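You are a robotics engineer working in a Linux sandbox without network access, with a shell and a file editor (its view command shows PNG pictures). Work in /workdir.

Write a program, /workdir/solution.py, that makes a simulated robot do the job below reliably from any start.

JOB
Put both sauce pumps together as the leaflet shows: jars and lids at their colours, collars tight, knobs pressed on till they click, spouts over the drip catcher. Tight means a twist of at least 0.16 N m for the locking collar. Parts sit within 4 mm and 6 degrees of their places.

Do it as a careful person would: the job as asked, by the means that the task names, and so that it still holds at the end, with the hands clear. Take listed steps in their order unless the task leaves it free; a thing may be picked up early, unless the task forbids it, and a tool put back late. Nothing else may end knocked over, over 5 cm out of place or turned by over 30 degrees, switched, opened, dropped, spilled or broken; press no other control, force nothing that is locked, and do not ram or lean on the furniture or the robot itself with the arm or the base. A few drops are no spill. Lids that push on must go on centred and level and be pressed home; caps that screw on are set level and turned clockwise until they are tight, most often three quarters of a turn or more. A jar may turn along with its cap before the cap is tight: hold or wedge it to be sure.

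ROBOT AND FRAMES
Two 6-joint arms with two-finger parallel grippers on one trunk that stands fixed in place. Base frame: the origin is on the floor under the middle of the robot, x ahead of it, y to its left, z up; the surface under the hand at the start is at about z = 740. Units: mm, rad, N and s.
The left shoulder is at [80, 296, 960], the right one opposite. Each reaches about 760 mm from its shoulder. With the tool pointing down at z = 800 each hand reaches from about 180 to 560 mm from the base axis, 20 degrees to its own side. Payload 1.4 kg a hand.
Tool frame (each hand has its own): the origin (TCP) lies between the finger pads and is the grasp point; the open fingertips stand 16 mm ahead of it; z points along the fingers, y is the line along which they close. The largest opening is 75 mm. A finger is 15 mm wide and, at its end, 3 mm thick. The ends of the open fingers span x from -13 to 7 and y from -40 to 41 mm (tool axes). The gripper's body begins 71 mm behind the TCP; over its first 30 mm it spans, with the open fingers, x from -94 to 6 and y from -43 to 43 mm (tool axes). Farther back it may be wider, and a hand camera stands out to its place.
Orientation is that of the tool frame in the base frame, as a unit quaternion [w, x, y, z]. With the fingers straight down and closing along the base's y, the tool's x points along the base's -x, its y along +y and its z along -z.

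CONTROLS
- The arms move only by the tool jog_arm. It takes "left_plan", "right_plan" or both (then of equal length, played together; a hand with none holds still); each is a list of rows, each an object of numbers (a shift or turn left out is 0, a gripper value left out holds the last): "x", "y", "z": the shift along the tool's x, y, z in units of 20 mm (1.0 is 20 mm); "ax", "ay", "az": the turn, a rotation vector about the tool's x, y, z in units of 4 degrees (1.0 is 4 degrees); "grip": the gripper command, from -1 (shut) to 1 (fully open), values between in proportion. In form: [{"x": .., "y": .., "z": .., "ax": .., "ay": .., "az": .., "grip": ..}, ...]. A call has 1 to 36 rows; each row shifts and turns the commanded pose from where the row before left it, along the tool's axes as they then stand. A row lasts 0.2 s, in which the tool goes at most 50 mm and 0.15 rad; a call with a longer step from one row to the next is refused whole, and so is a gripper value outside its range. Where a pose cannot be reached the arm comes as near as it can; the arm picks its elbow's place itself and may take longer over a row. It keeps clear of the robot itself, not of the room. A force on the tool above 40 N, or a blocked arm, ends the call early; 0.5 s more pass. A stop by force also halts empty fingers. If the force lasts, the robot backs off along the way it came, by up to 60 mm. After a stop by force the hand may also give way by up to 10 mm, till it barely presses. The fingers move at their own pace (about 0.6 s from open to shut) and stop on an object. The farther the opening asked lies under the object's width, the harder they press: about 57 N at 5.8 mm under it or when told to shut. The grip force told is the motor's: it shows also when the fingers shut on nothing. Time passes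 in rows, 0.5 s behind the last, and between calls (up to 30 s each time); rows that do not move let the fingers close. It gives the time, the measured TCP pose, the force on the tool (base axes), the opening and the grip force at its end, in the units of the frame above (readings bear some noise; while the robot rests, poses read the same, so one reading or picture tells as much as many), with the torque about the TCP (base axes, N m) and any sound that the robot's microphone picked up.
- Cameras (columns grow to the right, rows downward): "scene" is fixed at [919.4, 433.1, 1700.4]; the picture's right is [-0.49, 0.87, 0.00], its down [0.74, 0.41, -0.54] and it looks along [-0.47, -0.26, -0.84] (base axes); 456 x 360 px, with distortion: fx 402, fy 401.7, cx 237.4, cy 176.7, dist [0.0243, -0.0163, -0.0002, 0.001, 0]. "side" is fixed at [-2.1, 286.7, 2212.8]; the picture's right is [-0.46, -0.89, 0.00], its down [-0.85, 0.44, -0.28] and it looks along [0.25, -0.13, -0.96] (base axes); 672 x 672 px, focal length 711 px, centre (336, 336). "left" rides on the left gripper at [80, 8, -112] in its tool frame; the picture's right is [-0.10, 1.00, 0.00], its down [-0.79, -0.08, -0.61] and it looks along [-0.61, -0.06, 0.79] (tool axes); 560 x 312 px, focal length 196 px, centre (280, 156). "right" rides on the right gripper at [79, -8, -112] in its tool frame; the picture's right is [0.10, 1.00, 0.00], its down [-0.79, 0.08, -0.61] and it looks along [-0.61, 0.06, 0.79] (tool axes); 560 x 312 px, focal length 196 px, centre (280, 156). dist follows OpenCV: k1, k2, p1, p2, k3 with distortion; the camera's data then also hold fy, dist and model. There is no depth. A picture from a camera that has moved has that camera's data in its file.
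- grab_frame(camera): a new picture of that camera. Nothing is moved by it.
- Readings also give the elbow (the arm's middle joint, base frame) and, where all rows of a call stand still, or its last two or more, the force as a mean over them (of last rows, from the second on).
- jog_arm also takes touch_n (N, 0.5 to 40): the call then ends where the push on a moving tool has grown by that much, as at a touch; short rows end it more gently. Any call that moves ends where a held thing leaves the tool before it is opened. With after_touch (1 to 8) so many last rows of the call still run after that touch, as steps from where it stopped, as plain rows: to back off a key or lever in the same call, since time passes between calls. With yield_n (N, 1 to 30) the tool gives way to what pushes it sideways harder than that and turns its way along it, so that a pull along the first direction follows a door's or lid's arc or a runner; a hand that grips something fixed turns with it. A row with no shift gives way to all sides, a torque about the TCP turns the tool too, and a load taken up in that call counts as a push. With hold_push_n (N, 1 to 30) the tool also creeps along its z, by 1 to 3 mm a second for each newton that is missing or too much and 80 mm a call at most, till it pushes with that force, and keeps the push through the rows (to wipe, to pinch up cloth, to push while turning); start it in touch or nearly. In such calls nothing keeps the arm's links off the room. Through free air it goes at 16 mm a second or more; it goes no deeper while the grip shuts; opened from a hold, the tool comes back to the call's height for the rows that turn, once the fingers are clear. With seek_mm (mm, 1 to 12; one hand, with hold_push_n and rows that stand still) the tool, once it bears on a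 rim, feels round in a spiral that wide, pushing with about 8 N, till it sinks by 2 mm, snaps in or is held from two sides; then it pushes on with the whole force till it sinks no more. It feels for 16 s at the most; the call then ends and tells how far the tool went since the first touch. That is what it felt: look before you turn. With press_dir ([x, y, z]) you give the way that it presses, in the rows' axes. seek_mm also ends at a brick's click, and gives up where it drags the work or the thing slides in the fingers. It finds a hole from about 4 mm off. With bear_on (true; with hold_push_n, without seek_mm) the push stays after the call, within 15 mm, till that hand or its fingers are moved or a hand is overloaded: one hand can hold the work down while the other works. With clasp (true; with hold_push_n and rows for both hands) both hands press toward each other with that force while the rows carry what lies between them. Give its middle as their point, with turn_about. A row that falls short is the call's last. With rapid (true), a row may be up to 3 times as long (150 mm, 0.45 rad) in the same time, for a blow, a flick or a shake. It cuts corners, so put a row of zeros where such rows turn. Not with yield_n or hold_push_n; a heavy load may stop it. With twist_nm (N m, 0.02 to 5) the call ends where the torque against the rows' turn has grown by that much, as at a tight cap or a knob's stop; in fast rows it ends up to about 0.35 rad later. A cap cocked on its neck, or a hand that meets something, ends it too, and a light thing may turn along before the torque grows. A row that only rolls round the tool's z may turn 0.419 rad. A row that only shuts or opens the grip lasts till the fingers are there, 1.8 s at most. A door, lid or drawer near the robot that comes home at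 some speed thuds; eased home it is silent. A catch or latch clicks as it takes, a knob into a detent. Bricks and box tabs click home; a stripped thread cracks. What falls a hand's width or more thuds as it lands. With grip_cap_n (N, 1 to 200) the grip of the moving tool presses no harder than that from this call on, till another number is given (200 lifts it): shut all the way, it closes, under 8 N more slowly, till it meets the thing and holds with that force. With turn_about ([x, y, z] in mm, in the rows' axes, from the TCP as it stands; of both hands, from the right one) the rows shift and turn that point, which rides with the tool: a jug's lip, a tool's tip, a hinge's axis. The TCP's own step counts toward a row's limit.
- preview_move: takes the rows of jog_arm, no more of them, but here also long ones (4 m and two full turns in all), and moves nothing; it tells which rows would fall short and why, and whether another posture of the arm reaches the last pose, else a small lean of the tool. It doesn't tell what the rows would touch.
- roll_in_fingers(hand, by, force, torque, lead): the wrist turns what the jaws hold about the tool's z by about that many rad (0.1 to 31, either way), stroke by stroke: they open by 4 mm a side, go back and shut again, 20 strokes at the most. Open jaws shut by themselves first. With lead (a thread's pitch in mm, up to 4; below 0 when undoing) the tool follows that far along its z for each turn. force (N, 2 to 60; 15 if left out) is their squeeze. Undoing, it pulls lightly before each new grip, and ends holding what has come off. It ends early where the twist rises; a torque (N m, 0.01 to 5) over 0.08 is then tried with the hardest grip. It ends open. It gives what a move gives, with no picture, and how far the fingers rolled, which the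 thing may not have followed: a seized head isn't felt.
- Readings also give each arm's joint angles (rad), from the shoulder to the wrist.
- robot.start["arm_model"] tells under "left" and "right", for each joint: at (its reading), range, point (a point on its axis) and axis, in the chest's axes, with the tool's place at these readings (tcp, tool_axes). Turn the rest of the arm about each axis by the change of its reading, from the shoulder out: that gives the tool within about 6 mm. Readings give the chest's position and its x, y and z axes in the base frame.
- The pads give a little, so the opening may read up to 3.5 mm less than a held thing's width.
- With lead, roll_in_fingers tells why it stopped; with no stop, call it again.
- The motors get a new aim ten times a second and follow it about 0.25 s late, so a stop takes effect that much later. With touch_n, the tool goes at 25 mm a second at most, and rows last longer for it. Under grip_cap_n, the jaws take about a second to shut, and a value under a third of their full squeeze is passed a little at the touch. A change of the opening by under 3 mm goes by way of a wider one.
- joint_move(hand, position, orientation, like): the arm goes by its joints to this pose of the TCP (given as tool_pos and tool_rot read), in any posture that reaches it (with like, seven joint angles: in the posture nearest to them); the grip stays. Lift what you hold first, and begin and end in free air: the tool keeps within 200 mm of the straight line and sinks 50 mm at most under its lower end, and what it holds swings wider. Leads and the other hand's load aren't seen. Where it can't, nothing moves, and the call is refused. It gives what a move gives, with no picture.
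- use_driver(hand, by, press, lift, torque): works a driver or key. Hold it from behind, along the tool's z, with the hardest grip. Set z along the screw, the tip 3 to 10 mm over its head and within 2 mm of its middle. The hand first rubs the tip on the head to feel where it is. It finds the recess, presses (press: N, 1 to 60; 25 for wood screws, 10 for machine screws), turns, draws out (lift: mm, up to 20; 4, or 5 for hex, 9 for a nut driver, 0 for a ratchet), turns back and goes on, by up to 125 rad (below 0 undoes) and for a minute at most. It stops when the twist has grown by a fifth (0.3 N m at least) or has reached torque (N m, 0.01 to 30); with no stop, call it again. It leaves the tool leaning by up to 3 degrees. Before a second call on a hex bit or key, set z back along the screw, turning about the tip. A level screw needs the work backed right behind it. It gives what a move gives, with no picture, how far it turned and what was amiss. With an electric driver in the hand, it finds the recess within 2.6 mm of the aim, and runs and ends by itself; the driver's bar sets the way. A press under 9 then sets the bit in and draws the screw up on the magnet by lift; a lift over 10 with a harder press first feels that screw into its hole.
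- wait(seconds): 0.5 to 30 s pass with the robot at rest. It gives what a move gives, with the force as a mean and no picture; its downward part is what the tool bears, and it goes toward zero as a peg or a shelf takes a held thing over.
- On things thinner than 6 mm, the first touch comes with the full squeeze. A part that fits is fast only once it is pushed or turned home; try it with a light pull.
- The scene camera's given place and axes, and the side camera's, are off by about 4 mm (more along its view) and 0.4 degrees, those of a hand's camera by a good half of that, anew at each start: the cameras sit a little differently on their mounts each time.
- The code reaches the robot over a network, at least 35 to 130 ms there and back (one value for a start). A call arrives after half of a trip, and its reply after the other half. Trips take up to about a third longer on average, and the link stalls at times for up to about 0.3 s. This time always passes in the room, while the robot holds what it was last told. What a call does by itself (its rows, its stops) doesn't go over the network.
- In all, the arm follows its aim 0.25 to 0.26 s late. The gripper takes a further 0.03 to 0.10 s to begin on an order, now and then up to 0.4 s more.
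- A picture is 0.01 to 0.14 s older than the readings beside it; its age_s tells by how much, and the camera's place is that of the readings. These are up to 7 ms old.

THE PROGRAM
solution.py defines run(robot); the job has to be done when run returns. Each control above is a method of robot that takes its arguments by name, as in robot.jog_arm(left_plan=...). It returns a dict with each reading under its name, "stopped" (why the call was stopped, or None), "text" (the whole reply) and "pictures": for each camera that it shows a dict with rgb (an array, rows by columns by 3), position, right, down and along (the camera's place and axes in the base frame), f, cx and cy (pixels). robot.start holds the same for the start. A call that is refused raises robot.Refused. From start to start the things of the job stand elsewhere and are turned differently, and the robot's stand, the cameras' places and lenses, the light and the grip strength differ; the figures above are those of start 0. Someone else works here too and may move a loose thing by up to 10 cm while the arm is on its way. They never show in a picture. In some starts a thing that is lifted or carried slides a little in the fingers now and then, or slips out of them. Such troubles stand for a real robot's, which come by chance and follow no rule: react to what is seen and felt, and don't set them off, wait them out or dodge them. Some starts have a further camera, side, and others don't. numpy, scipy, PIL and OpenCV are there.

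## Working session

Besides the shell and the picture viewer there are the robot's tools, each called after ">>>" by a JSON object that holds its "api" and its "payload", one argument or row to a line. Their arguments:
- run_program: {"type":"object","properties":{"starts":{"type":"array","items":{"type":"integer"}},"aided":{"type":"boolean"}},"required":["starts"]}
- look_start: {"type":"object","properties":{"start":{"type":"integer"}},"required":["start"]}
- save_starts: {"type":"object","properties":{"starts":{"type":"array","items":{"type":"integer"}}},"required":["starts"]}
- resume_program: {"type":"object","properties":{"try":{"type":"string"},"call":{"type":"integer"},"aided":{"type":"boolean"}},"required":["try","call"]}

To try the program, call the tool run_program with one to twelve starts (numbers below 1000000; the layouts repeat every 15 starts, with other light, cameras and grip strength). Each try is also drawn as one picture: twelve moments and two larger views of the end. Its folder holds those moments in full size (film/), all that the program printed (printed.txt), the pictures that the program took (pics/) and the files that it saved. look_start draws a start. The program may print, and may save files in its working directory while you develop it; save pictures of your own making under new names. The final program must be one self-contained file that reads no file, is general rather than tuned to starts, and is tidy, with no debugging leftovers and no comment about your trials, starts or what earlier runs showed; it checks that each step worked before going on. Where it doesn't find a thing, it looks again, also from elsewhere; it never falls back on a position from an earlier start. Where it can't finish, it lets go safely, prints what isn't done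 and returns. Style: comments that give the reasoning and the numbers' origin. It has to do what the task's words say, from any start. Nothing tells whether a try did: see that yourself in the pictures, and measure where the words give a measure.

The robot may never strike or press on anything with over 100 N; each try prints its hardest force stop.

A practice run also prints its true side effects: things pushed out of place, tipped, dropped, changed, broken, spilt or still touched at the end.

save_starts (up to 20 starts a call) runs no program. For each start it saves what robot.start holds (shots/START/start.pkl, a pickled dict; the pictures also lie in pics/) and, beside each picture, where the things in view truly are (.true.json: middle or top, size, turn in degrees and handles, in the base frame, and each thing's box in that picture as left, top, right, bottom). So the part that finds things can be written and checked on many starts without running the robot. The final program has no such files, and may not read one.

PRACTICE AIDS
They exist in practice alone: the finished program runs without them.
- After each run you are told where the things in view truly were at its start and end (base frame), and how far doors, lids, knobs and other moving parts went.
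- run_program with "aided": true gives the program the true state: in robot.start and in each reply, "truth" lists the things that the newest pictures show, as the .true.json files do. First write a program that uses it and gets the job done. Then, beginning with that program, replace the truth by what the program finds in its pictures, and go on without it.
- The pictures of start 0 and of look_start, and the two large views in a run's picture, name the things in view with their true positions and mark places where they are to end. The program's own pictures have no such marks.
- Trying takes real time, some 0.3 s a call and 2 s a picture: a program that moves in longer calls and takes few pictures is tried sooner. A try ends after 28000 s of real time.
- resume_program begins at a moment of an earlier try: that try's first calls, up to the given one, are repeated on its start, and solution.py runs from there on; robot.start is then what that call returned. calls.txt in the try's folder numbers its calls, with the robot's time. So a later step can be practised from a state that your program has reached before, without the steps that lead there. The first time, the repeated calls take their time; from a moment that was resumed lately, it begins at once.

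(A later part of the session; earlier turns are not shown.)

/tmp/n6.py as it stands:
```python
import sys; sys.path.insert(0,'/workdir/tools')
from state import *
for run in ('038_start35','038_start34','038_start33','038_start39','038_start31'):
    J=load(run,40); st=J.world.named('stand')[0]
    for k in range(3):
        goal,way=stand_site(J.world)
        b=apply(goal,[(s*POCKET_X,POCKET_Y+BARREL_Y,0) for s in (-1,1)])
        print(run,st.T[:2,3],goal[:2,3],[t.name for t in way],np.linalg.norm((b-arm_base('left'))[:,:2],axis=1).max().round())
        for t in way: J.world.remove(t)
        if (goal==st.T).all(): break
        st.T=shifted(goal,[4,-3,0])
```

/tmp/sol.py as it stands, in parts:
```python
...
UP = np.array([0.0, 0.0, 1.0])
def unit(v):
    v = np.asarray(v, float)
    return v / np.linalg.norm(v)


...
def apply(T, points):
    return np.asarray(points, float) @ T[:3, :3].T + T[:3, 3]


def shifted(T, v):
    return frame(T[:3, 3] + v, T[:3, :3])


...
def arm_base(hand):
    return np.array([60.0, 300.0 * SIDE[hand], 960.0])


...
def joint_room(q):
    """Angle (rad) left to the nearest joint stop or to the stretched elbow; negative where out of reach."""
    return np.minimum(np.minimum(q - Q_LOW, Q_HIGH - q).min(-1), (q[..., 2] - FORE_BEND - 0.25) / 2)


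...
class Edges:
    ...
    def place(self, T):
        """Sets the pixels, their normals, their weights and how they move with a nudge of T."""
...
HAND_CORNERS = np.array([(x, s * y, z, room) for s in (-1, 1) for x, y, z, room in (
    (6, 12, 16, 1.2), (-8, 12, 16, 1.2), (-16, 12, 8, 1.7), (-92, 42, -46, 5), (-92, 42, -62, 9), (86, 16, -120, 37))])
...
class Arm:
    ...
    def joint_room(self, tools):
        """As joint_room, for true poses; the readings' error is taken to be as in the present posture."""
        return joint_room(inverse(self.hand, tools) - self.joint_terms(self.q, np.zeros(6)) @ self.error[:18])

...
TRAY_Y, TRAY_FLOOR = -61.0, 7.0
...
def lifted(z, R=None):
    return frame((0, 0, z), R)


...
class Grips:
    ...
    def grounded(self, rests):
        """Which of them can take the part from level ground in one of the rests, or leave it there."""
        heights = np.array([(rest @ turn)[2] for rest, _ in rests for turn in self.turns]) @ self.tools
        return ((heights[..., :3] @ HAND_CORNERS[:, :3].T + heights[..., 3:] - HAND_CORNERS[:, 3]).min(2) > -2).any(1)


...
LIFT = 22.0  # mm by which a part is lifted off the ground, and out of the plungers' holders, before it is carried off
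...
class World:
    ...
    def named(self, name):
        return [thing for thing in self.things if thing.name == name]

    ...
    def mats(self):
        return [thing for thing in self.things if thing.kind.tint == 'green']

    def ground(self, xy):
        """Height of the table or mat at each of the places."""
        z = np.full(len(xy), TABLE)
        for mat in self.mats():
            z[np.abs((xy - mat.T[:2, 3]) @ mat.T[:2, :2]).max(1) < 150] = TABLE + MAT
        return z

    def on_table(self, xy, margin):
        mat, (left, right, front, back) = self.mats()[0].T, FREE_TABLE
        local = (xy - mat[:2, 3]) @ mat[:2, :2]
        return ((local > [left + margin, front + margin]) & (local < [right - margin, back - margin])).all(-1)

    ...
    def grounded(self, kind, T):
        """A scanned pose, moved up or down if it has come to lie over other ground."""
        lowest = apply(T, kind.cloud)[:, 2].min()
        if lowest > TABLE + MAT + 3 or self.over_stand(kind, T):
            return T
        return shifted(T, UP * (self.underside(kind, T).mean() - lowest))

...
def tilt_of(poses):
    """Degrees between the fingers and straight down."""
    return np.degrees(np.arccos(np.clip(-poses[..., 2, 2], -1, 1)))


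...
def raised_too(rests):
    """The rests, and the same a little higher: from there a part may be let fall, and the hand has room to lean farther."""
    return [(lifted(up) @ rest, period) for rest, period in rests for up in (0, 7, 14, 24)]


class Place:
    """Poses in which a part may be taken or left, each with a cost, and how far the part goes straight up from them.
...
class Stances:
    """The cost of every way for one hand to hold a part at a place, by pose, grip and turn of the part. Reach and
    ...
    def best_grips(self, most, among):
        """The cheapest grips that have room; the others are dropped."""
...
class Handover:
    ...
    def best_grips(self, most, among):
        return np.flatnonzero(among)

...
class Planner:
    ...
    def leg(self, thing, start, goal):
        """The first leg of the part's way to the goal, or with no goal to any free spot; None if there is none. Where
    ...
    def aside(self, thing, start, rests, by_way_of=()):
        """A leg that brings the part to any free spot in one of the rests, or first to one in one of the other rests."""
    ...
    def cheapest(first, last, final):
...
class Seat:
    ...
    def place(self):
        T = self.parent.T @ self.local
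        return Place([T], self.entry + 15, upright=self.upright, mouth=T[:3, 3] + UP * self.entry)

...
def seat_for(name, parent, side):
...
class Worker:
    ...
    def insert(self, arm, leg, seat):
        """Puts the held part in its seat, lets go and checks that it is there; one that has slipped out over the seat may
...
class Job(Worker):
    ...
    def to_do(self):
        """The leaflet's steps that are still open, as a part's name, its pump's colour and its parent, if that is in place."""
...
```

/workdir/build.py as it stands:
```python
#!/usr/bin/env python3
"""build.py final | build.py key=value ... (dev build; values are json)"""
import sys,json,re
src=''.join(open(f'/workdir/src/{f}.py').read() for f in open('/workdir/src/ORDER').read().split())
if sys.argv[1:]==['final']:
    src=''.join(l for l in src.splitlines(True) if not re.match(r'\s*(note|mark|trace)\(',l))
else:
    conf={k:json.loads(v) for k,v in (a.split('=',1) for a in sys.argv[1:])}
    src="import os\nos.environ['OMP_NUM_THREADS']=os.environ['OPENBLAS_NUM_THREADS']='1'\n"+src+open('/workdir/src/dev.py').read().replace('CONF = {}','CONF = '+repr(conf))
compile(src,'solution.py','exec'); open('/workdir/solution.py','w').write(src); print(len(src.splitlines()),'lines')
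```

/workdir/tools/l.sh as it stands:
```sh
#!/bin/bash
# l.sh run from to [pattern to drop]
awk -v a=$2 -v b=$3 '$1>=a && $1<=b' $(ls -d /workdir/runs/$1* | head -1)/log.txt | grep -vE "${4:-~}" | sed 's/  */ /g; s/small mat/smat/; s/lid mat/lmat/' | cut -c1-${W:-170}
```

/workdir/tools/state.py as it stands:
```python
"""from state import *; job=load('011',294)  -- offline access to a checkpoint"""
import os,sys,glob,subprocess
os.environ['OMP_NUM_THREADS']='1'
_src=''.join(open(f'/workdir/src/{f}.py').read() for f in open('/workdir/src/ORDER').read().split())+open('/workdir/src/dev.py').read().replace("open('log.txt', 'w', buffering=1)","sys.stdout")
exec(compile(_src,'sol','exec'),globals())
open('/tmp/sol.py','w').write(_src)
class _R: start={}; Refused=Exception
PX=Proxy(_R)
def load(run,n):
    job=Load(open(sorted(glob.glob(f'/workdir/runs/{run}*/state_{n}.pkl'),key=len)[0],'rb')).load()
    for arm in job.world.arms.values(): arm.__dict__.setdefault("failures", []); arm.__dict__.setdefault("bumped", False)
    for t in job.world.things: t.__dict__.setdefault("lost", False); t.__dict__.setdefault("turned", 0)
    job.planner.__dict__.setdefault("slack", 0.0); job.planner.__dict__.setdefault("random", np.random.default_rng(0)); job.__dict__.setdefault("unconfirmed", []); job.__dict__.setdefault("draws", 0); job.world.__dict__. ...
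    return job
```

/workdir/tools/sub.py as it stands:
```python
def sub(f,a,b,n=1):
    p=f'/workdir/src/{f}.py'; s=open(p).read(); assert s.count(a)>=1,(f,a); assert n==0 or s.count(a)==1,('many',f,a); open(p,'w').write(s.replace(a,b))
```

```bash
cd /workdir/tools; python3 - <<'EOF'
from sub import sub
sub('seats', "3 * (left > 446) +", "3 * (left > 458) +")
sub('seats', """manages up to 455 mm from its axis; the nearer the right arm is as well, the
    fewer small parts have to be passed over. So the stand is drawn along the gap between the mats.\"\"\"""",
"""manages up to 475 mm from its axis; the nearer the right arm is as well, the
    fewer small parts have to be passed over. So the stand is drawn along the gap between the mats, if need be till an
    eighth of it stands out over the table's edge.\"\"\"""")
sub('seats', "not world.on_table(edge, -9).all() or", "not world.on_table(edge, -34).all() or")
sub('seats', "+ 0.5 * shift.any(), T))", "+ 0.5 * shift.any()\n                        + 0.7 * (not world.on_table(edge, -9).all()), T))")
EOF
python3 /tmp/n6.py; grep -n "options.append" -A2 ../src/seats.py; cd ..; ./build.py calls=1250 minutes=36 trace=0
```

```text
038_start35 [501.4  82.6] [371.4 102.6] [] 438.0
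038_start35 [375.4  99.6] [375.4  99.6] [] 443.0
038_start34 [516.5  51.2] [376.5  81.2] [] 456.0
038_start34 [380.5  78.2] [370.5  88.2] [] 447.0
038_start34 [374.5  85.2] [374.5  85.2] [] 452.0
038_start33 [479.4 111. ] [349.4 101. ] ['spring', 'spring', 'ball'] 421.0
038_start33 [353.4  98. ] [353.4  98. ] [] 426.0
038_start39 [382.4  62.6] [352.4 102.6] [] 424.0
038_start39 [356.4  99.6] [356.4  99.6] [] 429.0
038_start31 [560.5 173.2] [370.5 133.2] ['spring', 'ball'] 422.0
038_start31 [374.5 130.2] [374.5 130.2] [] 427.0
76:        options.append(((max(left - 420, 0) / 30) ** 2 + 3 * (left > 458) + (max(right - 450, 0) / 150) ** 2 + 0.5 * shift.any()
77-                        + 0.7 * (not world.on_table(edge, -9).all()), T))
78-    best = (np.inf,)
2924 lines
```

>>> {"api": "run_program", "payload": {
  "starts": [48,50,58,45,47,51,55,56]
}}

```text
start 48: the program ran to its end; ended at 1397 s after 836 calls; force stops 0; side effects: none; picture: runs/039_start48/film.png
truly, at the start (base frame, mm): pump stand middle [488.0, 107.0, 766.0], turned -97.0 degrees; drip catcher middle [336.0, 548.0, 757.0], turned 91.0 degrees; red sauce jar middle [427.0, 420.0, 790.0], turned -90.0 degrees; pump body middle [676.0, 631.0, 792.0], turned 41.0 degrees; red jar lid middle [370.0, 295.0, 764.0], turned -90.0 degrees; valve ball middle [505.0, -38.0, 755.0], turned 101.0 degrees; pump spring middle [349.0, 199.0, 762.0], turned 138.0 degrees; pump plunger middle [550.0, -55.0, 792.0], turned -90.0 degrees; pump spout middle [498.0, -176.0, 756.0], turned -173.0 degrees; yellow sauce jar middle [485.0, 603.0, 782.0], turned -107.0 degrees; pump body middle [611.0, 434.0, 798.0], turned 124.0 degrees; yellow jar lid middle [513.0, 295.0, 764.0],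 turned -90.0 degrees; valve ball middle [280.0, 23.0, 747.0], turned 148.0 degrees; pump spring middle [314.0, 147.0, 762.0], turned -35.0 degrees; pump plunger middle [550.0, -125.0, 792.0], turned -90.0 degrees; pump spout middle [583.0, -277.0, 752.0], turned 122.0 degrees
truly, at the end (base frame, mm): pump stand middle [355.0, 95.0, 766.0], turned -90.0 degrees; drip catcher middle [296.0, 94.0, 756.0], turned -90.0 degrees; red sauce jar middle [387.0, 144.0, 790.0], turned -91.0 degrees; pump body middle [387.0, 43.0, 804.0], turned -91.0 degrees; red jar lid middle [387.0, 144.0, 837.0], turned -92.0 degrees; pump spring middle [408.0, 144.0, 800.0], turned 28.0 degrees; pump plunger middle [408.0, 144.0, 867.0], turned -101.0 degrees; pump spout middle [327.0, 145.0, 853.0], turned -91.0 degrees; yellow sauce jar middle [387.0, 44.0, 790.0], turned -91.0 degrees; pump body middle [388.0, 144.0, 804.0], turned -91.0 degrees; yellow jar lid middle [386.0, 43.0, 837.0], turned -91.0 degrees; valve ball middle [406.0, 43.0, 767.0], turned -128.0 degrees; pump spring middle [407.0, 43.0, 800.0], turned 32.0 degrees; pump plunger middle [407.0, 43.0, 867.0], turned -62.0 degrees; pump spout middle [326.0, 44.0, 853.0], turned -90.0 degrees; locking collar middle [408.0, 143.0, 852.0], turned -131.0 degrees

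start 50: the program ran to its end; ended at 1255 s after 713 calls; force stops 0; side effects: none; picture: runs/039_start50/film.png
truly, at the start (base frame, mm): pump stand middle [501.0, 75.0, 766.0], turned -94.0 degrees; drip catcher middle [368.0, 414.0, 757.0], turned -93.0 degrees; red sauce jar middle [466.0, 374.0, 790.0], turned -93.0 degrees; pump body middle [658.0, 495.0, 798.0], turned -46.0 degrees; red jar lid middle [404.0, 252.0, 764.0], turned -93.0 degrees; valve ball middle [547.0, -49.0, 747.0], turned -112.0 degrees; pump spring middle [417.0, -99.0, 770.0], turned -36.0 degrees; pump plunger middle [600.0, -105.0, 792.0], turned -90.0 degrees; pump spout middle [605.0, -230.0, 756.0], turned -125.0 degrees; yellow sauce jar middle [509.0, 520.0, 789.0], turned -22.0 degrees; pump body middle [651.0, 392.0, 798.0], turned -95.0 degrees; yellow jar lid middle [547.0, 246.0, 764.0], turned -93.0 degrees; valve ball middle [548.0, -144.0, 755.0], turned -22.0 degrees; pump spring middle [564.0, -255.0, 770.0], turned -175.0 degrees; pump plunger middle [600.0, -175.0, 792.0], turned -90.0 degrees; pump spout middle [537.0, -340.0, 756.0], turned -65.0 degrees
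truly, at the end (base frame, mm): pump stand middle [371.0, 101.0, 766.0], turned -93.0 degrees; drip catcher middle [312.0, 102.0, 756.0], turned -93.0 degrees; red sauce jar middle [404.0, 148.0, 790.0], turned -93.0 degrees; pump body middle [399.0, 49.0, 804.0], turned -94.0 degrees; red jar lid middle [404.0, 147.0, 837.0], turned -93.0 degrees; valve ball middle [424.0, 146.0, 767.0], turned -165.0 degrees; pump spring middle [424.0, 146.0, 800.0], turned -8.0 degrees; pump plunger middle [424.0, 146.0, 867.0], turned -67.0 degrees; pump spout middle [343.0, 149.0, 853.0], turned -92.0 degrees; yellow sauce jar middle [399.0, 49.0, 790.0], turned -94.0 degrees; pump body middle [404.0, 147.0, 804.0], turned -93.0 degrees; yellow jar lid middle [399.0, 48.0, 837.0], turned -94.0 degrees; valve ball middle [418.0, 47.0, 767.0], turned 160.0 degrees; pump spring middle [419.0, 48.0, 800.0], turned -161.0 degrees; pump plunger middle [419.0, 48.0, 867.0], turned -62.0 degrees; pump spout middle [338.0, 53.0, 853.0], turned -94.0 degrees

start 58: the program ran to its end; ended at 1295 s after 757 calls; force stops 0; side effects: none; picture: runs/039_start58/film.png
truly, at the start (base frame, mm): pump stand middle [296.0, 118.0, 766.0], turned -18.0 degrees; drip catcher middle [183.0, 488.0, 755.0], turned 87.0 degrees; red sauce jar middle [327.0, 420.0, 790.0], turned -90.0 degrees; pump body middle [606.0, 552.0, 792.0], turned 152.0 degrees; red jar lid middle [270.0, 295.0, 764.0], turned -90.0 degrees; pump spring middle [220.0, -382.0, 762.0], turned 52.0 degrees; pump plunger middle [450.0, -55.0, 792.0], turned -90.0 degrees; pump spout middle [505.0, -190.0, 754.0], turned 164.0 degrees; yellow sauce jar middle [288.0, 636.0, 782.0], turned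 -71.0 degrees; pump body middle [484.0, 437.0, 800.0], turned 152.0 degrees; yellow jar lid middle [413.0, 295.0, 764.0], turned -90.0 degrees; valve ball middle [266.0, -60.0, 755.0], turned -174.0 degrees; pump spring middle [498.0, 159.0, 762.0], turned -12.0 degrees; pump plunger middle [450.0, -125.0, 792.0], turned -90.0 degrees; pump spout middle [483.0, -320.0, 750.0], turned 121.0 degrees; locking collar middle [204.0, -199.0, 757.0], turned -174.0 degrees
truly, at the end (base frame, mm): pump stand middle [296.0, 118.0, 766.0], turned -18.0 degrees; drip catcher middle [276.0, 61.0, 756.0], turned -18.0 degrees; red sauce jar middle [259.0, 163.0, 790.0], turned 161.0 degrees; pump body middle [355.0, 132.0, 804.0], turned -19.0 degrees; red jar lid middle [258.0, 163.0, 837.0], turned -20.0 degrees; pump spring middle [361.0, 151.0, 800.0], turned -143.0 degrees; pump plunger middle [266.0, 183.0, 867.0], turned -30.0 degrees; pump spout middle [239.0, 106.0, 853.0], turned -18.0 degrees; yellow sauce jar middle [354.0, 132.0, 790.0], turned 161.0 degrees; pump body middle [259.0, 163.0, 804.0], turned -20.0 degrees; yellow jar lid middle [355.0, 131.0, 837.0], turned -19.0 degrees; valve ball middle [361.0, 151.0, 767.0], turned -116.0 degrees; pump spring middle [266.0, 182.0, 800.0], turned -123.0 degrees; pump plunger middle [361.0, 151.0, 867.0], turned -89.0 degrees; pump spout middle [336.0, 74.0, 853.0], turned -17.0 degrees; locking collar middle [266.0, 182.0, 852.0], turned 69.0 degrees

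start 45: the program ran to its end; ended at 1293 s after 749 calls; force stops 0; side effects: none; picture: runs/039_start45/film.png
truly, at the start (base frame, mm): pump stand middle [486.0, 165.0, 766.0], turned -90.0 degrees; drip catcher middle [278.0, 525.0, 756.0], turned 87.0 degrees; red sauce jar middle [419.0, 478.0, 790.0], turned -86.0 degrees; pump body middle [596.0, 551.0, 799.0], turned -44.0 degrees; red jar lid middle [370.0, 349.0, 764.0], turned -86.0 degrees; valve ball middle [479.0, -95.0, 755.0], turned 65.0 degrees; pump spring middle [364.0, 69.0, 750.0], turned -178.0 degrees; pump plunger middle [550.0, -5.0, 792.0], turned -90.0 degrees; pump spout middle [468.0, -153.0, 756.0], turned -76.0 degrees; yellow sauce jar middle [413.0, 569.0, 790.0], turned -86.0 degrees; pump body middle [542.0, 435.0, 800.0], turned 87.0 degrees; yellow jar lid middle [513.0, 359.0, 764.0], turned -86.0 degrees; valve ball middle [331.0, 99.0, 747.0], turned -24.0 degrees; pump spring middle [661.0, -107.0, 762.0], turned -80.0 degrees; pump plunger middle [550.0, -75.0, 792.0], turned -90.0 degrees; pump spout middle [588.0, -263.0, 748.0], turned 105.0 degrees
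truly, at the end (base frame, mm): pump stand middle [346.0, 133.0, 766.0], turned -87.0 degrees; drip catcher middle [287.0, 128.0, 756.0], turned -87.0 degrees; red sauce jar middle [375.0, 184.0, 790.0], turned -88.0 degrees; pump body middle [381.0, 83.0, 804.0], turned -88.0 degrees; red jar lid middle [374.0, 184.0, 837.0], turned -89.0 degrees; valve ball middle [395.0, 183.0, 767.0], turned 7.0 degrees; pump spring middle [394.0, 184.0, 800.0], turned -16.0 degrees; pump plunger middle [395.0, 184.0, 867.0], turned -37.0 degrees; pump spout middle [314.0, 181.0, 853.0], turned -88.0 degrees; yellow sauce jar middle [380.0, 84.0, 790.0], turned -88.0 degrees; pump body middle [375.0, 183.0, 804.0], turned -88.0 degrees; yellow jar lid middle [381.0, 84.0, 837.0], turned -88.0 degrees; valve ball middle [402.0, 84.0, 767.0], turned -151.0 degrees; pump spring middle [402.0, 84.0, 800.0], turned -120.0 degrees; pump plunger middle [402.0, 84.0, 867.0], turned -78.0 degrees; pump spout middle [321.0, 83.0, 853.0], turned -92.0 degrees

start 47: the program ran to its end; ended at 1289 s after 779 calls; force stops 1, the hardest at 40 N; side effects: none; picture: runs/039_start47/film.png
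truly, at the start (base frame, mm): pump stand middle [432.0, 181.0, 766.0], turned -87.0 degrees; drip catcher middle [277.0, 505.0, 757.0], turned -90.0 degrees; red sauce jar middle [365.0, 505.0, 790.0], turned -162.0 degrees; pump body middle [490.0, 655.0, 792.0], turned -79.0 degrees; red jar lid middle [320.0, 345.0, 764.0], turned -90.0 degrees; valve ball middle [326.0, -313.0, 747.0], turned 97.0 degrees; pump spring middle [245.0, 73.0, 750.0], turned -7.0 degrees; pump plunger middle [500.0, -5.0, 792.0], turned -90.0 degrees; pump spout middle [661.0, -211.0, 748.0], turned -14.0 degrees; yellow sauce jar middle [334.0, 685.0, 782.0], turned -6.0 degrees; pump body middle [609.0, 470.0, 792.0], turned -20.0 degrees; yellow jar lid middle [463.0, 345.0, 764.0], turned -90.0 degrees; valve ball middle [280.0, 85.0, 747.0], turned 26.0 degrees; pump spring middle [302.0, 62.0, 750.0], turned -176.0 degrees; pump plunger middle [500.0, -75.0, 792.0], turned -90.0 degrees; pump spout middle [580.0, -342.0, 748.0], turned 50.0 degrees
truly, at the end (base frame, mm): pump stand middle [376.0, 138.0, 766.0], turned -85.0 degrees; drip catcher middle [317.0, 132.0, 756.0], turned -85.0 degrees; red sauce jar middle [403.0, 190.0, 790.0], turned -86.0 degrees; pump body middle [412.0, 90.0, 804.0], turned -86.0 degrees; red jar lid middle [402.0, 191.0, 837.0], turned -87.0 degrees; valve ball middle [431.0, 91.0, 767.0], turned 174.0 degrees; pump spring middle [423.0, 192.0, 800.0], turned -87.0 degrees; pump plunger middle [423.0, 191.0, 867.0], turned -41.0 degrees; pump spout middle [343.0, 185.0, 853.0], turned -84.0 degrees; yellow sauce jar middle [411.0, 91.0, 790.0], turned -86.0 degrees; pump body middle [403.0, 190.0, 804.0], turned -87.0 degrees; yellow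 jar lid middle [411.0, 90.0, 837.0], turned -86.0 degrees; valve ball middle [423.0, 191.0, 767.0], turned 37.0 degrees; pump spring middle [432.0, 91.0, 800.0], turned -161.0 degrees; pump plunger middle [432.0, 91.0, 867.0], turned -35.0 degrees; pump spout middle [352.0, 85.0, 853.0], turned -86.0 degrees

start 51: the program ran to its end; ended at 1149 s after 610 calls; force stops 0; side effects: none; picture: runs/039_start51/film.png
truly, at the start (base frame, mm): pump stand middle [402.0, 169.0, 766.0], turned -90.0 degrees; drip catcher middle [261.0, 534.0, 757.0], turned -95.0 degrees; red sauce jar middle [358.0, 491.0, 790.0], turned -95.0 degrees; pump body middle [486.0, 604.0, 800.0], turned -23.0 degrees; red jar lid middle [291.0, 371.0, 764.0], turned -95.0 degrees; valve ball middle [491.0, -247.0, 755.0], turned -66.0 degrees; pump spring middle [451.0, -105.0, 770.0], turned 59.0 degrees; pump plunger middle [500.0, -5.0, 792.0], turned -90.0 degrees; pump spout middle [561.0, -181.0, 752.0], turned -167.0 degrees; yellow sauce jar middle [365.0, 583.0, 790.0], turned -95.0 degrees; pump body middle [497.0, 485.0, 800.0], turned 167.0 degrees; yellow jar lid middle [434.0, 360.0, 764.0], turned -95.0 degrees; valve ball middle [426.0, -11.0, 755.0], turned -84.0 degrees; pump spring middle [212.0, -165.0, 762.0], turned -80.0 degrees; pump plunger middle [500.0, -75.0, 792.0], turned -90.0 degrees; pump spout middle [406.0, -314.0, 748.0], turned -55.0 degrees
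truly, at the end (base frame, mm): pump stand middle [302.0, 138.0, 766.0], turned -93.0 degrees; drip catcher middle [243.0, 142.0, 756.0], turned 87.0 degrees; red sauce jar middle [335.0, 186.0, 790.0], turned -93.0 degrees; pump body middle [605.0, 616.0, 759.0], turned 168.0 degrees; red jar lid middle [291.0, 371.0, 764.0], turned -95.0 degrees; valve ball middle [491.0, -247.0, 755.0], turned -66.0 degrees; pump spring middle [451.0, -105.0, 770.0], turned 59.0 degrees; pump plunger middle [500.0, -5.0, 792.0], turned -90.0 degrees; pump spout middle [561.0, -181.0, 752.0], turned -167.0 degrees; yellow sauce jar middle [331.0, 87.0, 790.0], turned -93.0 degrees; pump body middle [335.0, 185.0, 804.0], turned -93.0 degrees; yellow jar lid middle [434.0, 360.0, 764.0], turned -95.0 degrees; valve ball middle [426.0, -11.0, 755.0], turned -84.0 degrees; pump spring middle [212.0, -165.0, 762.0], turned -80.0 degrees; pump plunger middle [500.0, -75.0, 792.0], turned -90.0 degrees; pump spout middle [406.0, -314.0, 748.0], turned -55.0 degrees
Not done: body (yellow), red lid (red), yellow lid (yellow), ball (red), ball (yellow), spring (red), spring (yellow), plunger (red), plunger (yellow), collar (red), collar (yellow), knob (red), knob (yellow), spout (red), spout (yellow); no way was found to move the body

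start 55: the program ran to its end; ended at 1341 s after 786 calls; force stops 0; side effects: none; picture: runs/039_start55/film.png
truly, at the start (base frame, mm): pump stand middle [497.0, 76.0, 766.0], turned -90.0 degrees; drip catcher middle [298.0, 396.0, 757.0], turned -94.0 degrees; red sauce jar middle [400.0, 371.0, 790.0], turned 94.0 degrees; pump body middle [662.0, 373.0, 792.0], turned -134.0 degrees; red jar lid middle [370.0, 245.0, 764.0], turned -90.0 degrees; valve ball middle [337.0, -259.0, 755.0], turned 154.0 degrees; pump spring middle [419.0, -147.0, 770.0], turned -91.0 degrees; pump plunger middle [555.0, -102.0, 792.0], turned -90.0 degrees; pump spout middle [504.0, -276.0, 756.0], turned -72.0 degrees; yellow sauce jar middle [534.0, 554.0, 782.0], turned -103.0 degrees; pump body middle [539.0, 370.0, 800.0], turned -90.0 degrees; yellow jar lid middle [513.0, 245.0, 764.0], turned -90.0 degrees; valve ball middle [523.0, -219.0, 755.0], turned -137.0 degrees; pump spring middle [358.0, 117.0, 762.0], turned -3.0 degrees; pump plunger middle [555.0, -172.0, 792.0], turned -90.0 degrees; pump spout middle [472.0, -463.0, 748.0], turned -7.0 degrees
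truly, at the end (base frame, mm): pump stand middle [348.0, 91.0, 766.0], turned -90.0 degrees; drip catcher middle [287.0, 90.0, 756.0], turned -90.0 degrees; red sauce jar middle [379.0, 141.0, 790.0], turned 89.0 degrees; pump body middle [381.0, 42.0, 804.0], turned -89.0 degrees; red jar lid middle [379.0, 140.0, 837.0], turned -90.0 degrees; valve ball middle [401.0, 43.0, 767.0], turned 155.0 degrees; pump spring middle [401.0, 42.0, 800.0], turned 95.0 degrees; pump plunger middle [400.0, 141.0, 867.0], turned -102.0 degrees; pump spout middle [320.0, 140.0, 853.0], turned -88.0 degrees; yellow sauce jar middle [381.0, 42.0, 790.0], turned -90.0 degrees; pump body middle [380.0, 141.0, 804.0], turned -90.0 degrees; yellow jar lid middle [381.0, 41.0, 837.0], turned -89.0 degrees; valve ball middle [401.0, 140.0, 767.0], turned -26.0 degrees; pump spring middle [400.0, 141.0, 800.0], turned -136.0 degrees; pump plunger middle [401.0, 42.0, 867.0], turned -66.0 degrees; pump spout middle [321.0, 40.0, 853.0], turned -87.0 degrees

start 56: the program ran to its end; ended at 1184 s after 678 calls; force stops 0; side effects: none; picture: runs/039_start56/film.png
truly, at the start (base frame, mm): pump stand middle [505.0, 223.0, 766.0], turned -93.0 degrees; drip catcher middle [333.0, 556.0, 757.0], turned -91.0 degrees; red sauce jar middle [433.0, 519.0, 790.0], turned -91.0 degrees; pump body middle [578.0, 619.0, 800.0], turned -25.0 degrees; red jar lid middle [374.0, 395.0, 764.0], turned -91.0 degrees; valve ball middle [428.0, -32.0, 755.0], turned -124.0 degrees; pump spring middle [481.0, -152.0, 770.0], turned -12.0 degrees; pump plunger middle [565.0, 52.0, 792.0], turned -91.0 degrees; pump spout middle [580.0, -115.0, 756.0], turned -54.0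 degrees; yellow sauce jar middle [445.0, 656.0, 790.0], turned -1.0 degrees; pump body middle [545.0, 517.0, 800.0], turned -91.0 degrees; yellow jar lid middle [517.0, 393.0, 764.0], turned -91.0 degrees; valve ball middle [267.0, 220.0, 747.0], turned 157.0 degrees; pump spring middle [370.0, 313.0, 762.0], turned -53.0 degrees; pump plunger middle [563.0, -18.0, 792.0], turned -91.0 degrees; pump spout middle [532.0, -217.0, 752.0], turned 70.0 degrees
truly, at the end (base frame, mm): pump stand middle [401.0, 200.0, 766.0], turned -91.0 degrees; drip catcher middle [342.0, 199.0, 756.0], turned -91.0 degrees; red sauce jar middle [434.0, 249.0, 790.0], turned -92.0 degrees; pump body middle [433.0, 148.0, 804.0], turned -92.0 degrees; red jar lid middle [434.0, 249.0, 837.0], turned -93.0 degrees; valve ball middle [454.0, 147.0, 767.0], turned 152.0 degrees; pump plunger middle [455.0, 248.0, 867.0], turned -106.0 degrees; pump spout middle [374.0, 253.0, 853.0], turned -94.0 degrees; yellow sauce jar middle [432.0, 149.0, 790.0], turned -92.0 degrees; pump body middle [435.0, 249.0, 804.0], turned -93.0 degrees; yellow jar lid middle [433.0, 148.0, 837.0], turned -92.0 degrees; valve ball middle [455.0, 248.0, 767.0], turned 117.0 degrees; pump spring middle [455.0, 248.0, 800.0], turned 72.0 degrees; pump plunger middle [453.0, 148.0, 867.0], turned -67.0 degrees; pump spout middle [372.0, 150.0, 853.0], turned -91.0 degrees; locking collar middle [455.0, 248.0, 852.0], turned 110.0 degrees
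```

```bash
cd /workdir; for s in 48 50 58 45 47 55 56; do echo == $s; grep -E 'TROUB|<<|END' runs/039_start$s/log.txt | grep -v "'heard': 'snap'\|the torque grew" | cut -c1-190 | head -12; cat runs/039_start$s/printed.txt; done; echo == 51; grep -E 'LEG|TROUB|FOUND|END' runs/039_start51/log.txt | sed -E 's/loose.*(body\([^ ]*).*/\1/' | cut -c1-170 | head -50; sort -k2 -n /tmp/mem.log | tail -2; sed -n '10p;20p' /tmp/mem.log
```

```text
== 48
  76  123 TROUBLE the stand was lost from sight
 335  484    << jog_arm {'heard': 'thud'}
 355  508    << jog_arm {'heard': 'thud'}
 704 1188 TROUBLE the knob would not go in
 836 1397 END cpu 127 MB 645
== 50
 232  398    << jog_arm {'heard': 'thud'}
 544  988 TROUBLE the knob was lost from sight
 713 1255 END cpu 101 MB 395
== 58
  68  132 TROUBLE the red jar lies otherwise than planned for
 161  270 TROUBLE the red lid lies otherwise than planned for
 244  386    << jog_arm {'heard': 'thud'}
 676 1133 TROUBLE no way was found to move the spout
 757 1295 END cpu 153 MB 587
== 45
 134  229 TROUBLE the yellow jar was lost from sight
 302  462    << jog_arm {'heard': 'thud'}
 749 1293 END cpu 113 MB 389
== 47
 271  429    << jog_arm {'heard': 'thud'}
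 305  488    << jog_arm {'stopped': 'stopped in row 1 (left hand): the force on the tool passed its limit at 40 N (the readings are from after the stop)'}
 307  490 TROUBLE the spring was lost from sight
 779 1289 END cpu 147 MB 515
== 55
 266  398    << jog_arm {'heard': 'thud'}
 285  426    << jog_arm {'heard': 'thud'}
 786 1341 END cpu 116 MB 594
== 56
 678 1184 END cpu 81 MB 384
== 51
  40   60 FOUND in 26 missing [] body(486,601)t0
  58  111 LEG catcher [258.7 534.8 746.5] left True False 10.10 2.00
  81  159 TROUBLE the catcher does not sit right
  81  159 LEG catcher [223.1 136.9 751.3] left True False 3.60 2.00
  98  189 TROUBLE the left arm was stopped: out of reach
 106  199 LEG catcher [452.  140.  739.9] left True False 4.10 2.00
 122  230 TROUBLE the left arm was stopped: out of reach
 129  240 LEG catcher [451.4 144.5 739.9] left True False 4.10 2.00
 147  276 TROUBLE the left arm was stopped: out of reach
 154  289 LEG catcher [450.8 142.1 739.9] left True False 5.10 2.00
 187  371 LEG red jar [356.5 489.3 747.2] left True False 0.00 53.40
 191  376 TROUBLE the red jar was lost from sight
 229  424 FOUND in 8 missing [] body(486,602)t0
 229  424 LEG red jar [390.2 427.7 747.8] left True False 0.00 53.40
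 252  459 LEG yellow jar [362.9 580.3 747.9] left True False 0.00 53.40
 273  486 LEG body [494.4 481.8 746.8] left True False 0.20 29.60
 294  514 LEG body [485.5 601.8 746.6] left True False 0.80 29.60
 304  528 TROUBLE the left arm was stopped: stopped in row 9 (left hand): the held thing left the tool; the commanded pose is now the measured one
 305  530 TROUBLE the body was dropped
 344  578 FOUND in 13 missing [] body(604,610)t95
 344  578 TROUBLE no way was found to move the body
 381  656 FOUND in 30 missing [] body(604,610)t95
 381  656 TROUBLE no way was found to move the body
 418  734 FOUND in 32 missing [] body(604,610)t95
 418  734 TROUBLE no way was found to move the body
 455  811 FOUND in 32 missing [] body(605,611)t95
 455  811 TROUBLE no way was found to move the body
 494  889 FOUND in 26 missing [] body(604,610)t95
 494  889 TROUBLE no way was found to move the body
 531  966 FOUND in 26 missing [] body(604,609)t95
 531  966 TROUBLE no way was found to move the body
 570 1045 FOUND in 24 missing [] body(604,611)t95
 570 1045 TROUBLE no way was found to move the body
 609 1123 FOUND in 25 missing [] body(605,611)t95
 610 1149 END cpu 589 MB 400
11:49:34 2786 1198 4.83
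11:48:34 2874 1110 3.36
11:54:34 2456 1527 1.16
12:04:35 2470 1514 0.81
```

```bash
cd /workdir/tools; cat > /tmp/n7.py <<'EOF'
import sys; sys.path.insert(0,'/workdir/tools')
from state import *
J=load('039_start51',344); P=J.planner; w=J.world
t=[t for t in w.named('body') if not t.parent][0]
print(t.T.round(2).tolist(), w.ground(t.T[None,:2,3]), arm_base('left'))
for P.slack in (0,9):
    a=Stances(P,'left',t,Place([t.T],t.rise),True)
    print(np.isfinite(a.best).sum(), len(a.best_grips(60,True)))
G=P.grips['body']; tools=t.T@G.tools; arm=w.arms['left']
tilt=tilt_of(tools); lowest=(tools[..., 2, :3] @ HAND_CORNERS[:, :3].T - HAND_CORNERS[:, 3]).min(-1) + tools[..., 2, 3]
jr=arm.joint_room(tools); up=tools.copy(); up[:,2,3]+=22; jr2=arm.joint_room(up); jr3=arm.joint_room(tools@lifted(-55))
print(len(tools),(tilt<70).sum(),((tilt<70)&(lowest>737.3)).sum(),((tilt<70)&(jr>0.03)).sum())
for g in np.flatnonzero((tilt<70)&(jr>0.0))[np.argsort(-lowest[(tilt<70)&(jr>0.0)])][:10]: print(g,round(tilt[g]),lowest[g].round(1),jr[g].round(2),jr2[g].round(2),jr3[g].round(2),tools[g,:3,3],tools[g,:3,1].round(2).tolist())
EOF
python3 /tmp/n7.py; cd ..; W=170 bash tools/l.sh 039_start51 294 306; W=170 bash tools/l.sh 039_start51 44 130 | grep -v "fit" | head -70;  W=170 bash tools/l.sh 039_start47 292 308
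```

```text
[[-0.09, 0.22, 0.97, 553.42], [0.02, 0.98, -0.22, 621.58], [-1.0, -0.0, -0.09, 763.88], [0.0, 0.0, 0.0, 1.0]] [740.] [ 60. 300. 960.]
10 1
10 1
965 250 105 22
534 44 741.1 0.11 0.1 0.25 [621.5 577.7 758. ] [0.22, 0.98, -0.0]
857 60 739.3 0.07 0.1 0.23 [622.8 573.4 759.1] [0.19, 0.47, 0.86]
856 60 738.9 0.26 0.28 0.4 [622.3 574.  758.8] [0.19, 0.47, 0.86]
635 46 738.5 0.3 0.3 0.44 [621.5 577.5 758. ] [0.23, 0.94, 0.26]
636 38 738.5 0.19 0.19 0.33 [621.7 577.2 758.7] [0.23, 0.94, 0.26]
855 61 738.4 0.38 0.39 0.52 [621.9 574.7 758.6] [0.19, 0.47, 0.86]
779 45 738.1 0.12 0.12 0.28 [622.5 574.6 759.6] [0.22, 0.68, 0.7]
854 62 738.0 0.45 0.47 0.6 [621.6 575.4 758.2] [0.19, 0.47, 0.86]
706 35 737.8 0.09 0.08 0.26 [622.3 575.9 759.8] [0.23, 0.84, 0.5]
778 47 737.5 0.28 0.28 0.42 [622.1 575.2 759.2] [0.22, 0.68, 0.7]
 294 514 fit smat:0.00/0! stand:0.83/133/s0.7 body:0.65/214/s1.3 red jar:0.60/247/s1.4
 294 514 SITS 0.65 214.03 [ 0.6 -0.1 2.9][-0.2 0.4 0. ]
 294 514 MARK 4 cpu 109
 294 514 LEG body [485.5 601.8 746.6] left True False 0.80 29.60
 297 519 fit lmat:0.66/104/s2.0 body:0.64/420/s1.2
 297 519 change [-0.6 1.2 -1.7][ 0.5 -0.1 -0.1]
 298 522 at [-0.5 0.4 1. ]
 299 522 fit lmat:0.71/69/s1.6 body:0.66/412/s0.9
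 299 522 seen [-0.6 0.8 0.9]
 300 523 settled [0.2 0.4 0.3]
 301 524 width 29.10 29.60 58.90
 303 526 fit lmat:0.65/83/s0.9 body:0.68/379/s0.4
 303 526 in hand [ 0.4 -0. 0.9][-0.3 0.2 0.1]
 304 528 << jog_arm {'stopped': 'stopped in row 9 (left hand): the held thing left the tool'}
 304 528 TROUBLE the left arm was stopped: stopped in row 9 (left hand): the held thing left the tool; the commanded pose is now the measured one
 304 528 MARK 4 cpu 110
 305 530 TROUBLE the body was dropped
 305 530 MARK 4 cpu 110
 44 90 change [-0.5 -0.3 0.1][0. 0. 0.1]
 45 93 at [-1.4 1.3 -0.5]
 46 93 seen [-1.1 1.7 -0.4]
 49 97 settled [ 0.6 -0. 0.4]
 51 102 drawn [29. -0.5 0. ] [ 7.9 2.3 -4.7]
 52 104 drawn [-3. -4.5 0. ] [ 8.4 -0.5 -2.3]
 53 106 drawn [-9.5 -2.4 0. ] [ 5.7 -1.7 -3.7]
 58 111 stand [ 0.9 -7.8 1.2][ 0.1 0. -0.1]
 58 111 MARK 0 cpu 38
 58 111 MARK 0 cpu 38
 58 111 LEG catcher [258.7 534.8 746.5] left True False 10.10 2.00
 61 126 change [-1.1 -0.2 0.1][ 0.1 -0. 0.7]
 62 129 at [-1.8 -0.6 -0.1]
 63 129 seen [-1. -1.3 -0.2]
 65 132 settled [-0. -1.3 -0.1]
 66 133 width 1.90 2.00 59.00
 68 134 in hand [-0.2 -0.2 0.2][1.2 1.1 0.5]
 72 143 over [ 0.2 -0.5 3.2]
 73 145 sank -4 [-1.5 -0.7 7.1] [-0.2 0. 6.5]
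 74 153 circled [-3.1 0.3 6.8] [ 2.2 -2.3 3.4]
 76 155 HEARD set()
 77 155 SITS 0.56 331.51 [-2.8 -1. -0.7][-4.7 -0.1 -0.2]
 79 157 SITS 0.57 370.36 [ 1.5 -2.8 4.8][ 0.1 -0.8 -0.2]
 81 159 SITS 0.56 285.38 [ 1.3 -4.8 4.5][-7.7 -0.4 -0.5]
 81 159 TROUBLE the catcher does not sit right
 81 159 MARK 0 cpu 47
 81 159 LEG catcher [223.1 136.9 751.3] left True False 3.60 2.00
 84 171 change [ 0.3 0.5 -1.9][2.3 1.1 0.8]
 85 174 at [-1.3 1. -0.5]
 86 174 seen [-1.1 2. -1.7]
 87 175 settled [ 0.9 -0.5 0.5]
 88 176 width 1.90 2.00 59.30
 90 177 in hand [ 1.6 -0.5 -2.4][ 1.4 -1. -0.4]
 96 182 over [ 1.6 -0.1 5.3]
 97 184 sank -4 [ 2. -2.3 5.8] [-2.7 8.2 17.7]
 98 189 << jog_arm {'left hand out of reach, approached as far as the arm can': "row 18 (row 18: the arm would meet the robot's body; short by 4.0 mm and 0.0 rad)"}
 98 189 TROUBLE the left arm was stopped: out of reach
 98 189 MARK 0 cpu 57
 102 195 down [ 1.8 -3.3 4.3]
 106 199 LEG catcher [452. 140. 739.9] left True False 4.10 2.00
 109 210 change [0.4 0.4 0.1][-0. 0. 0.]
 110 212 at [ 0.8 -1.8 0.7]
 111 212 seen [ 0.8 -2.3 0.7]
 113 215 settled [ 0.8 -0.9 0.6]
 114 216 width 2.20 2.00 58.80
 116 217 in hand [ 1.2 -0. -0.6][-0.3 -0.1 0. ]
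 120 222 over [-0.5 1.3 2.7]
 121 224 sank -4 [ 0.6 -2.9 4.2] [-1. 3.7 13. ]
 122 230 << jog_arm {'left hand out of reach, approached as far as the arm can': "row 29 (row 29: the arm would meet the robot's body; short by 3.0 mm and 0.0 rad)"}
 122 230 TROUBLE the left arm was stopped: out of reach
 122 230 MARK 0 cpu 67
 126 237 down [ 1.7 -1.2 2. ]
 129 240 LEG catcher [451.4 144.5 739.9] left True False 4.10 2.00
 292 457 HEARD set()
 294 461 fit smat:0.57/318/s2.0 stand:0.83/124/s1.8 body:0.64/165/s1.2 yellow jar:0.00/0! yellow lid:0.77/166/s1.9
 294 461 GLINT 3.43 [ 1.7 20.1 264.1]
 294 461 MARK 9 cpu 76
 294 461 LEG spring [247.2 71.8 750.4] left True False 2.90 20.20
 298 480 fit smat:0.46/139/s1.4 spring:0.57/85/s0.3
 298 480 change [-0.4 -0.6 0.3][-0.2 0. -0.3]
 299 482 at [-1.7 3.6 2.8]
 300 482 fit smat:0.43/140/s2.4 spring:0.59/79/s0.4
 300 482 seen [-1.4 4.1 2.1]
 304 487 settled [-1.6 4. 1.9]
 305 488 << jog_arm {'stopped': 'stopped in row 1 (left hand): the force on the tool passed its limit at 40 N (the readings are from after the stop)'}
 305 488 width 27.30 20.20 0.00
 307 490 TROUBLE the spring was lost from sight
 307 490 MARK 9 cpu 82
```

View /workdir/runs/039_start51/film.png

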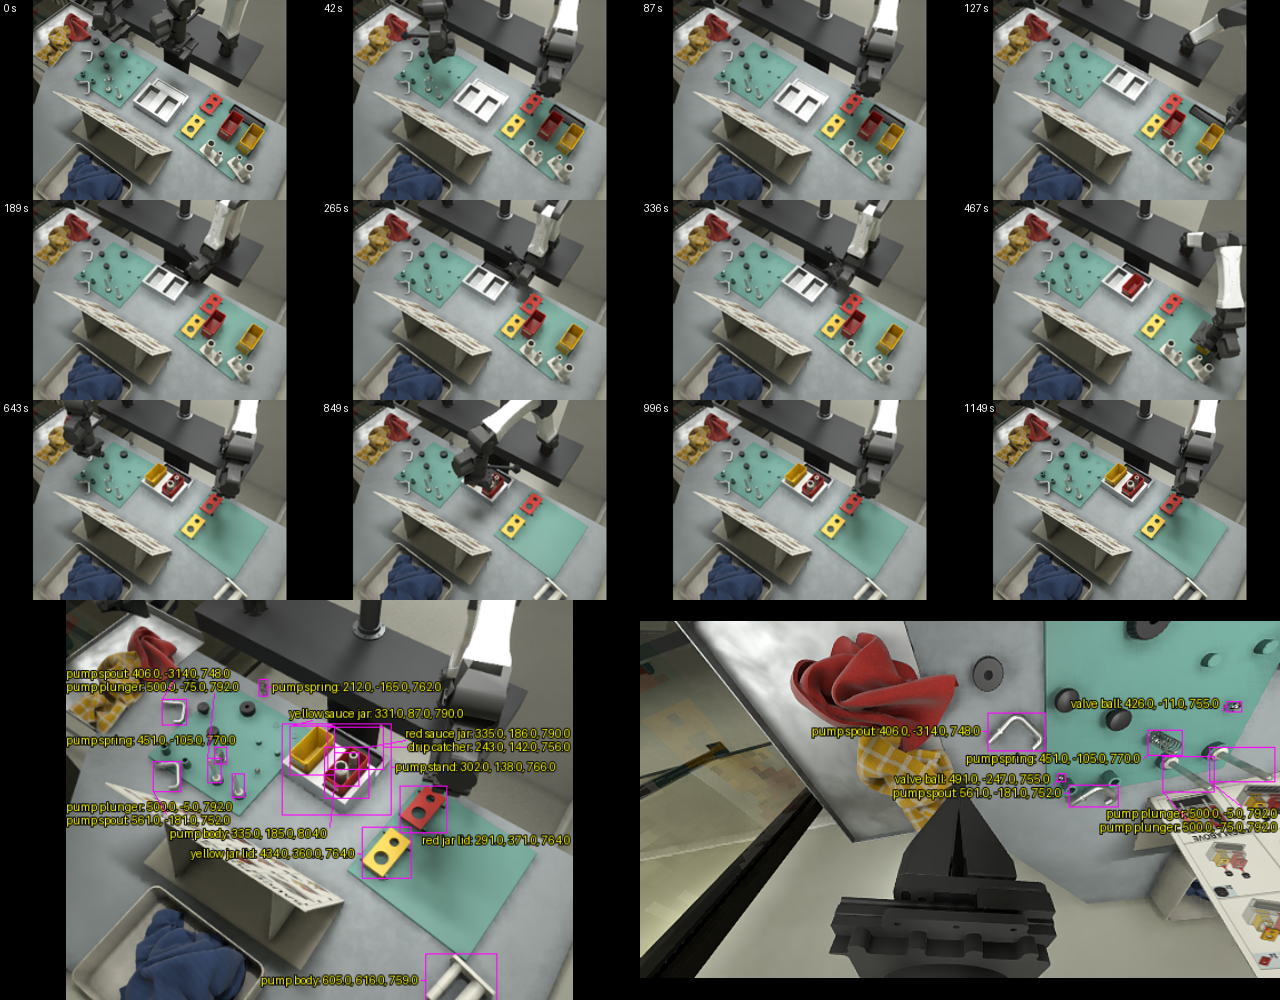

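```bash
cd /workdir/tools; python3 - <<'EOF'
from sub import sub
sub('plan', """        # Or it can only be taken by a poor grip, close by the robot or in a holder far out; any other spot is better.
        if not best and (start.poses[0][0, 3] < 215 or start.rise > LIFT):
            return self.aside(thing, start, raised_too(alike) + kind.topples)
        return best""", """        # Or it can only be taken by a poor grip, close by the robot or far out; then any other spot is better.
        if not best and self.stopgaps < 8 and any(np.isfinite(stances.best).any() for stances in seated):
            best = self.aside(thing, start, raised_too(alike) + kind.topples)
            self.stopgaps += bool(best)
        return best""")
sub('plan', """        best = self.cheapest(first, last, True)
        if (best.cost""", """        best, seated = self.cheapest(first, last, True), last
        if (best.cost""")
sub('plan', "        self.kept_free = []  #", "        self.stopgaps = 0  # legs that were made only to get a part out of a poor spot\n        self.kept_free = []  #")
sub('seats', "+ 2 * (not world.on_table(edge, -9).all()), T))", "+ 2 * (not world.on_table(edge, -9).all()) + (max(290 - apply(T, (0, TRAY_Y, 0))[0], 0) / 30) ** 2, T))")
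sub('seats', """eighth of it stands out over the table's edge.\"\"\"""", """eighth of it stands out over the table's edge, but not so near that the hand has no room over the catcher's tray.\"\"\"""")
sub('skills', "if np.linalg.norm(miss) < 5 or", "if miss @ unit(way) > -7 or")
sub('dev', "job.planner.__dict__.setdefault('slack', 0.0);", "job.planner.__dict__.setdefault('slack', 0.0); job.planner.__dict__.setdefault('stopgaps', 0);")
EOF
sed -i 's/job.planner.__dict__.setdefault("slack", 0.0);/job.planner.__dict__.setdefault("slack", 0.0); job.planner.__dict__.setdefault("stopgaps", 0);/' state.py
cat > /tmp/n8.py <<'EOF'
import sys; sys.path.insert(0,'/workdir/tools')
from state import *
J=load('039_start51',344); P=J.planner; w=J.world
t=[t for t in w.named('body') if not t.parent][0]
name,colour,parent=J.to_do()[0]; seat=seat_for(name,parent,-1)
for k in range(6):
    t0=time.time(); L=P.leg(t,Place([t.T],t.rise),seat.place())
    print(L and (L.hand,L.number,L.final,bool(L.onward),round(L.cost,1),P.slack,L.goal[:3,3],round(tilt_of(L.goal))),P.stopgaps,round(time.time()-t0))
    if not L or (L.onward or L).final: break
    t.T=w.grounded(t.kind,shifted(L.goal,-UP*(apply(L.goal,t.kind.cloud)[:,2].min()-745)))
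EOF
python3 /tmp/n8.py; cat topple.py | head -40
```

```text
('left', np.int64(534), False, False, np.float64(3.1), 0.0, array([480. , 167.6, 763.8]), 85) 1 14
('right', np.int64(655), False, False, np.float64(7.7), 0.0, array([ 360. , -124.2,  748. ]), 180) 1 3
('right', np.int64(670), True, False, np.float64(0.6), 0.0, array([322.8,  84.7, 751. ]), 180) 1 0
from plan2 import *
rng=np.random.default_rng(int(sys.argv[2]) if len(sys.argv)>2 else 0)
names=sys.argv[3].split(',') if len(sys.argv)>3 else ['red jar','body','plunger','collar','knob']
class Done(Exception): pass
for i in eval(sys.argv[1]):
    J=load(SURVEYS[i]); W=J.world; P=J.planner; done=set(); t0=time.time()
    def bring(t,seat):
        k=t.kind
        if not seat: return W.remove(t)
        if t.name in names and t.name not in done:
            done.add(t.name); rest=k.falls[rng.integers(len(k.falls))][0]; goal=(seat.parent.T@seat.local)[:2,3]
            for _ in range(300):
                xy=t.T[:2,3]+rng.uniform(0,1)*(goal-t.T[:2,3])+rng.normal(0,40,2)
                T=frame((*xy,W.ground(xy[None])[0]),rot_z(rng.uniform(0,360)))@shifted(rest,-apply(rest,k.shape.middle)*[1,1,0])
                p=apply(T,k.cloud[::3])
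                if np.ptp(W.ground(p[:,:2]))==0 and J.planner.room(np.column_stack([p,np.full(len(p),6)]),[t])[0]>0 and p[:,0].min()>190: break
            t.T=T; t.rise=LIFT; out=f'{SURVEYS[i]} {t.name} {apply(T,k.shape.middle)[:2].round()} z {T[:3,2].round(1)}: '
            for _ in range(6 if len(sys.argv)<5 or sys.argv[4] in out else 0):
                t1=time.time(); L=P.leg(t,Place([t.T],t.rise),seat.place())
                if L is None:
                    st=[Stances(P,h,t,Place([t.T],t.rise),True) for h in SIDE]
                    out+='NONE[%d]'%(time.time()-t1)+str([(np.isfinite(a.best).sum(),len(a.best_grips(60,True))) for a in st])+str(W.named('stand')[0].T[:2,3]); break
                out+=tell(L,t,t1); L=L.onward or L
                if L.final: out+=' ok'; break
                low=apply(L.goal,k.cloud)[:,2].min()-W.ground(apply(L.goal,k.shape.middle)[None,:2])[0]
                t.T=shifted(L.goal,-UP*low); out+=f'>{180-tilt_of(t.T):.0f}^{low:.0f} '
            print(out,flush=True)
        W.tie(t,seat.parent,lifted(-seat.drop)@seat.local,variances(1,1))
    J.bring=bring; J.screw=lambda c:setattr(c,'tight',True); J.draw_stand=lambda goal:setattr(W.named('stand')[0],'T',goal)
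    for _ in range(50):
        if not J.to_do(): break
        try: J.advance()
        except Trouble as e: n,c,p=J.to_do()[0]; J.in_doubt=False; W.add(KINDS[n],frame((400,-230,748)),variances(1,1))
```

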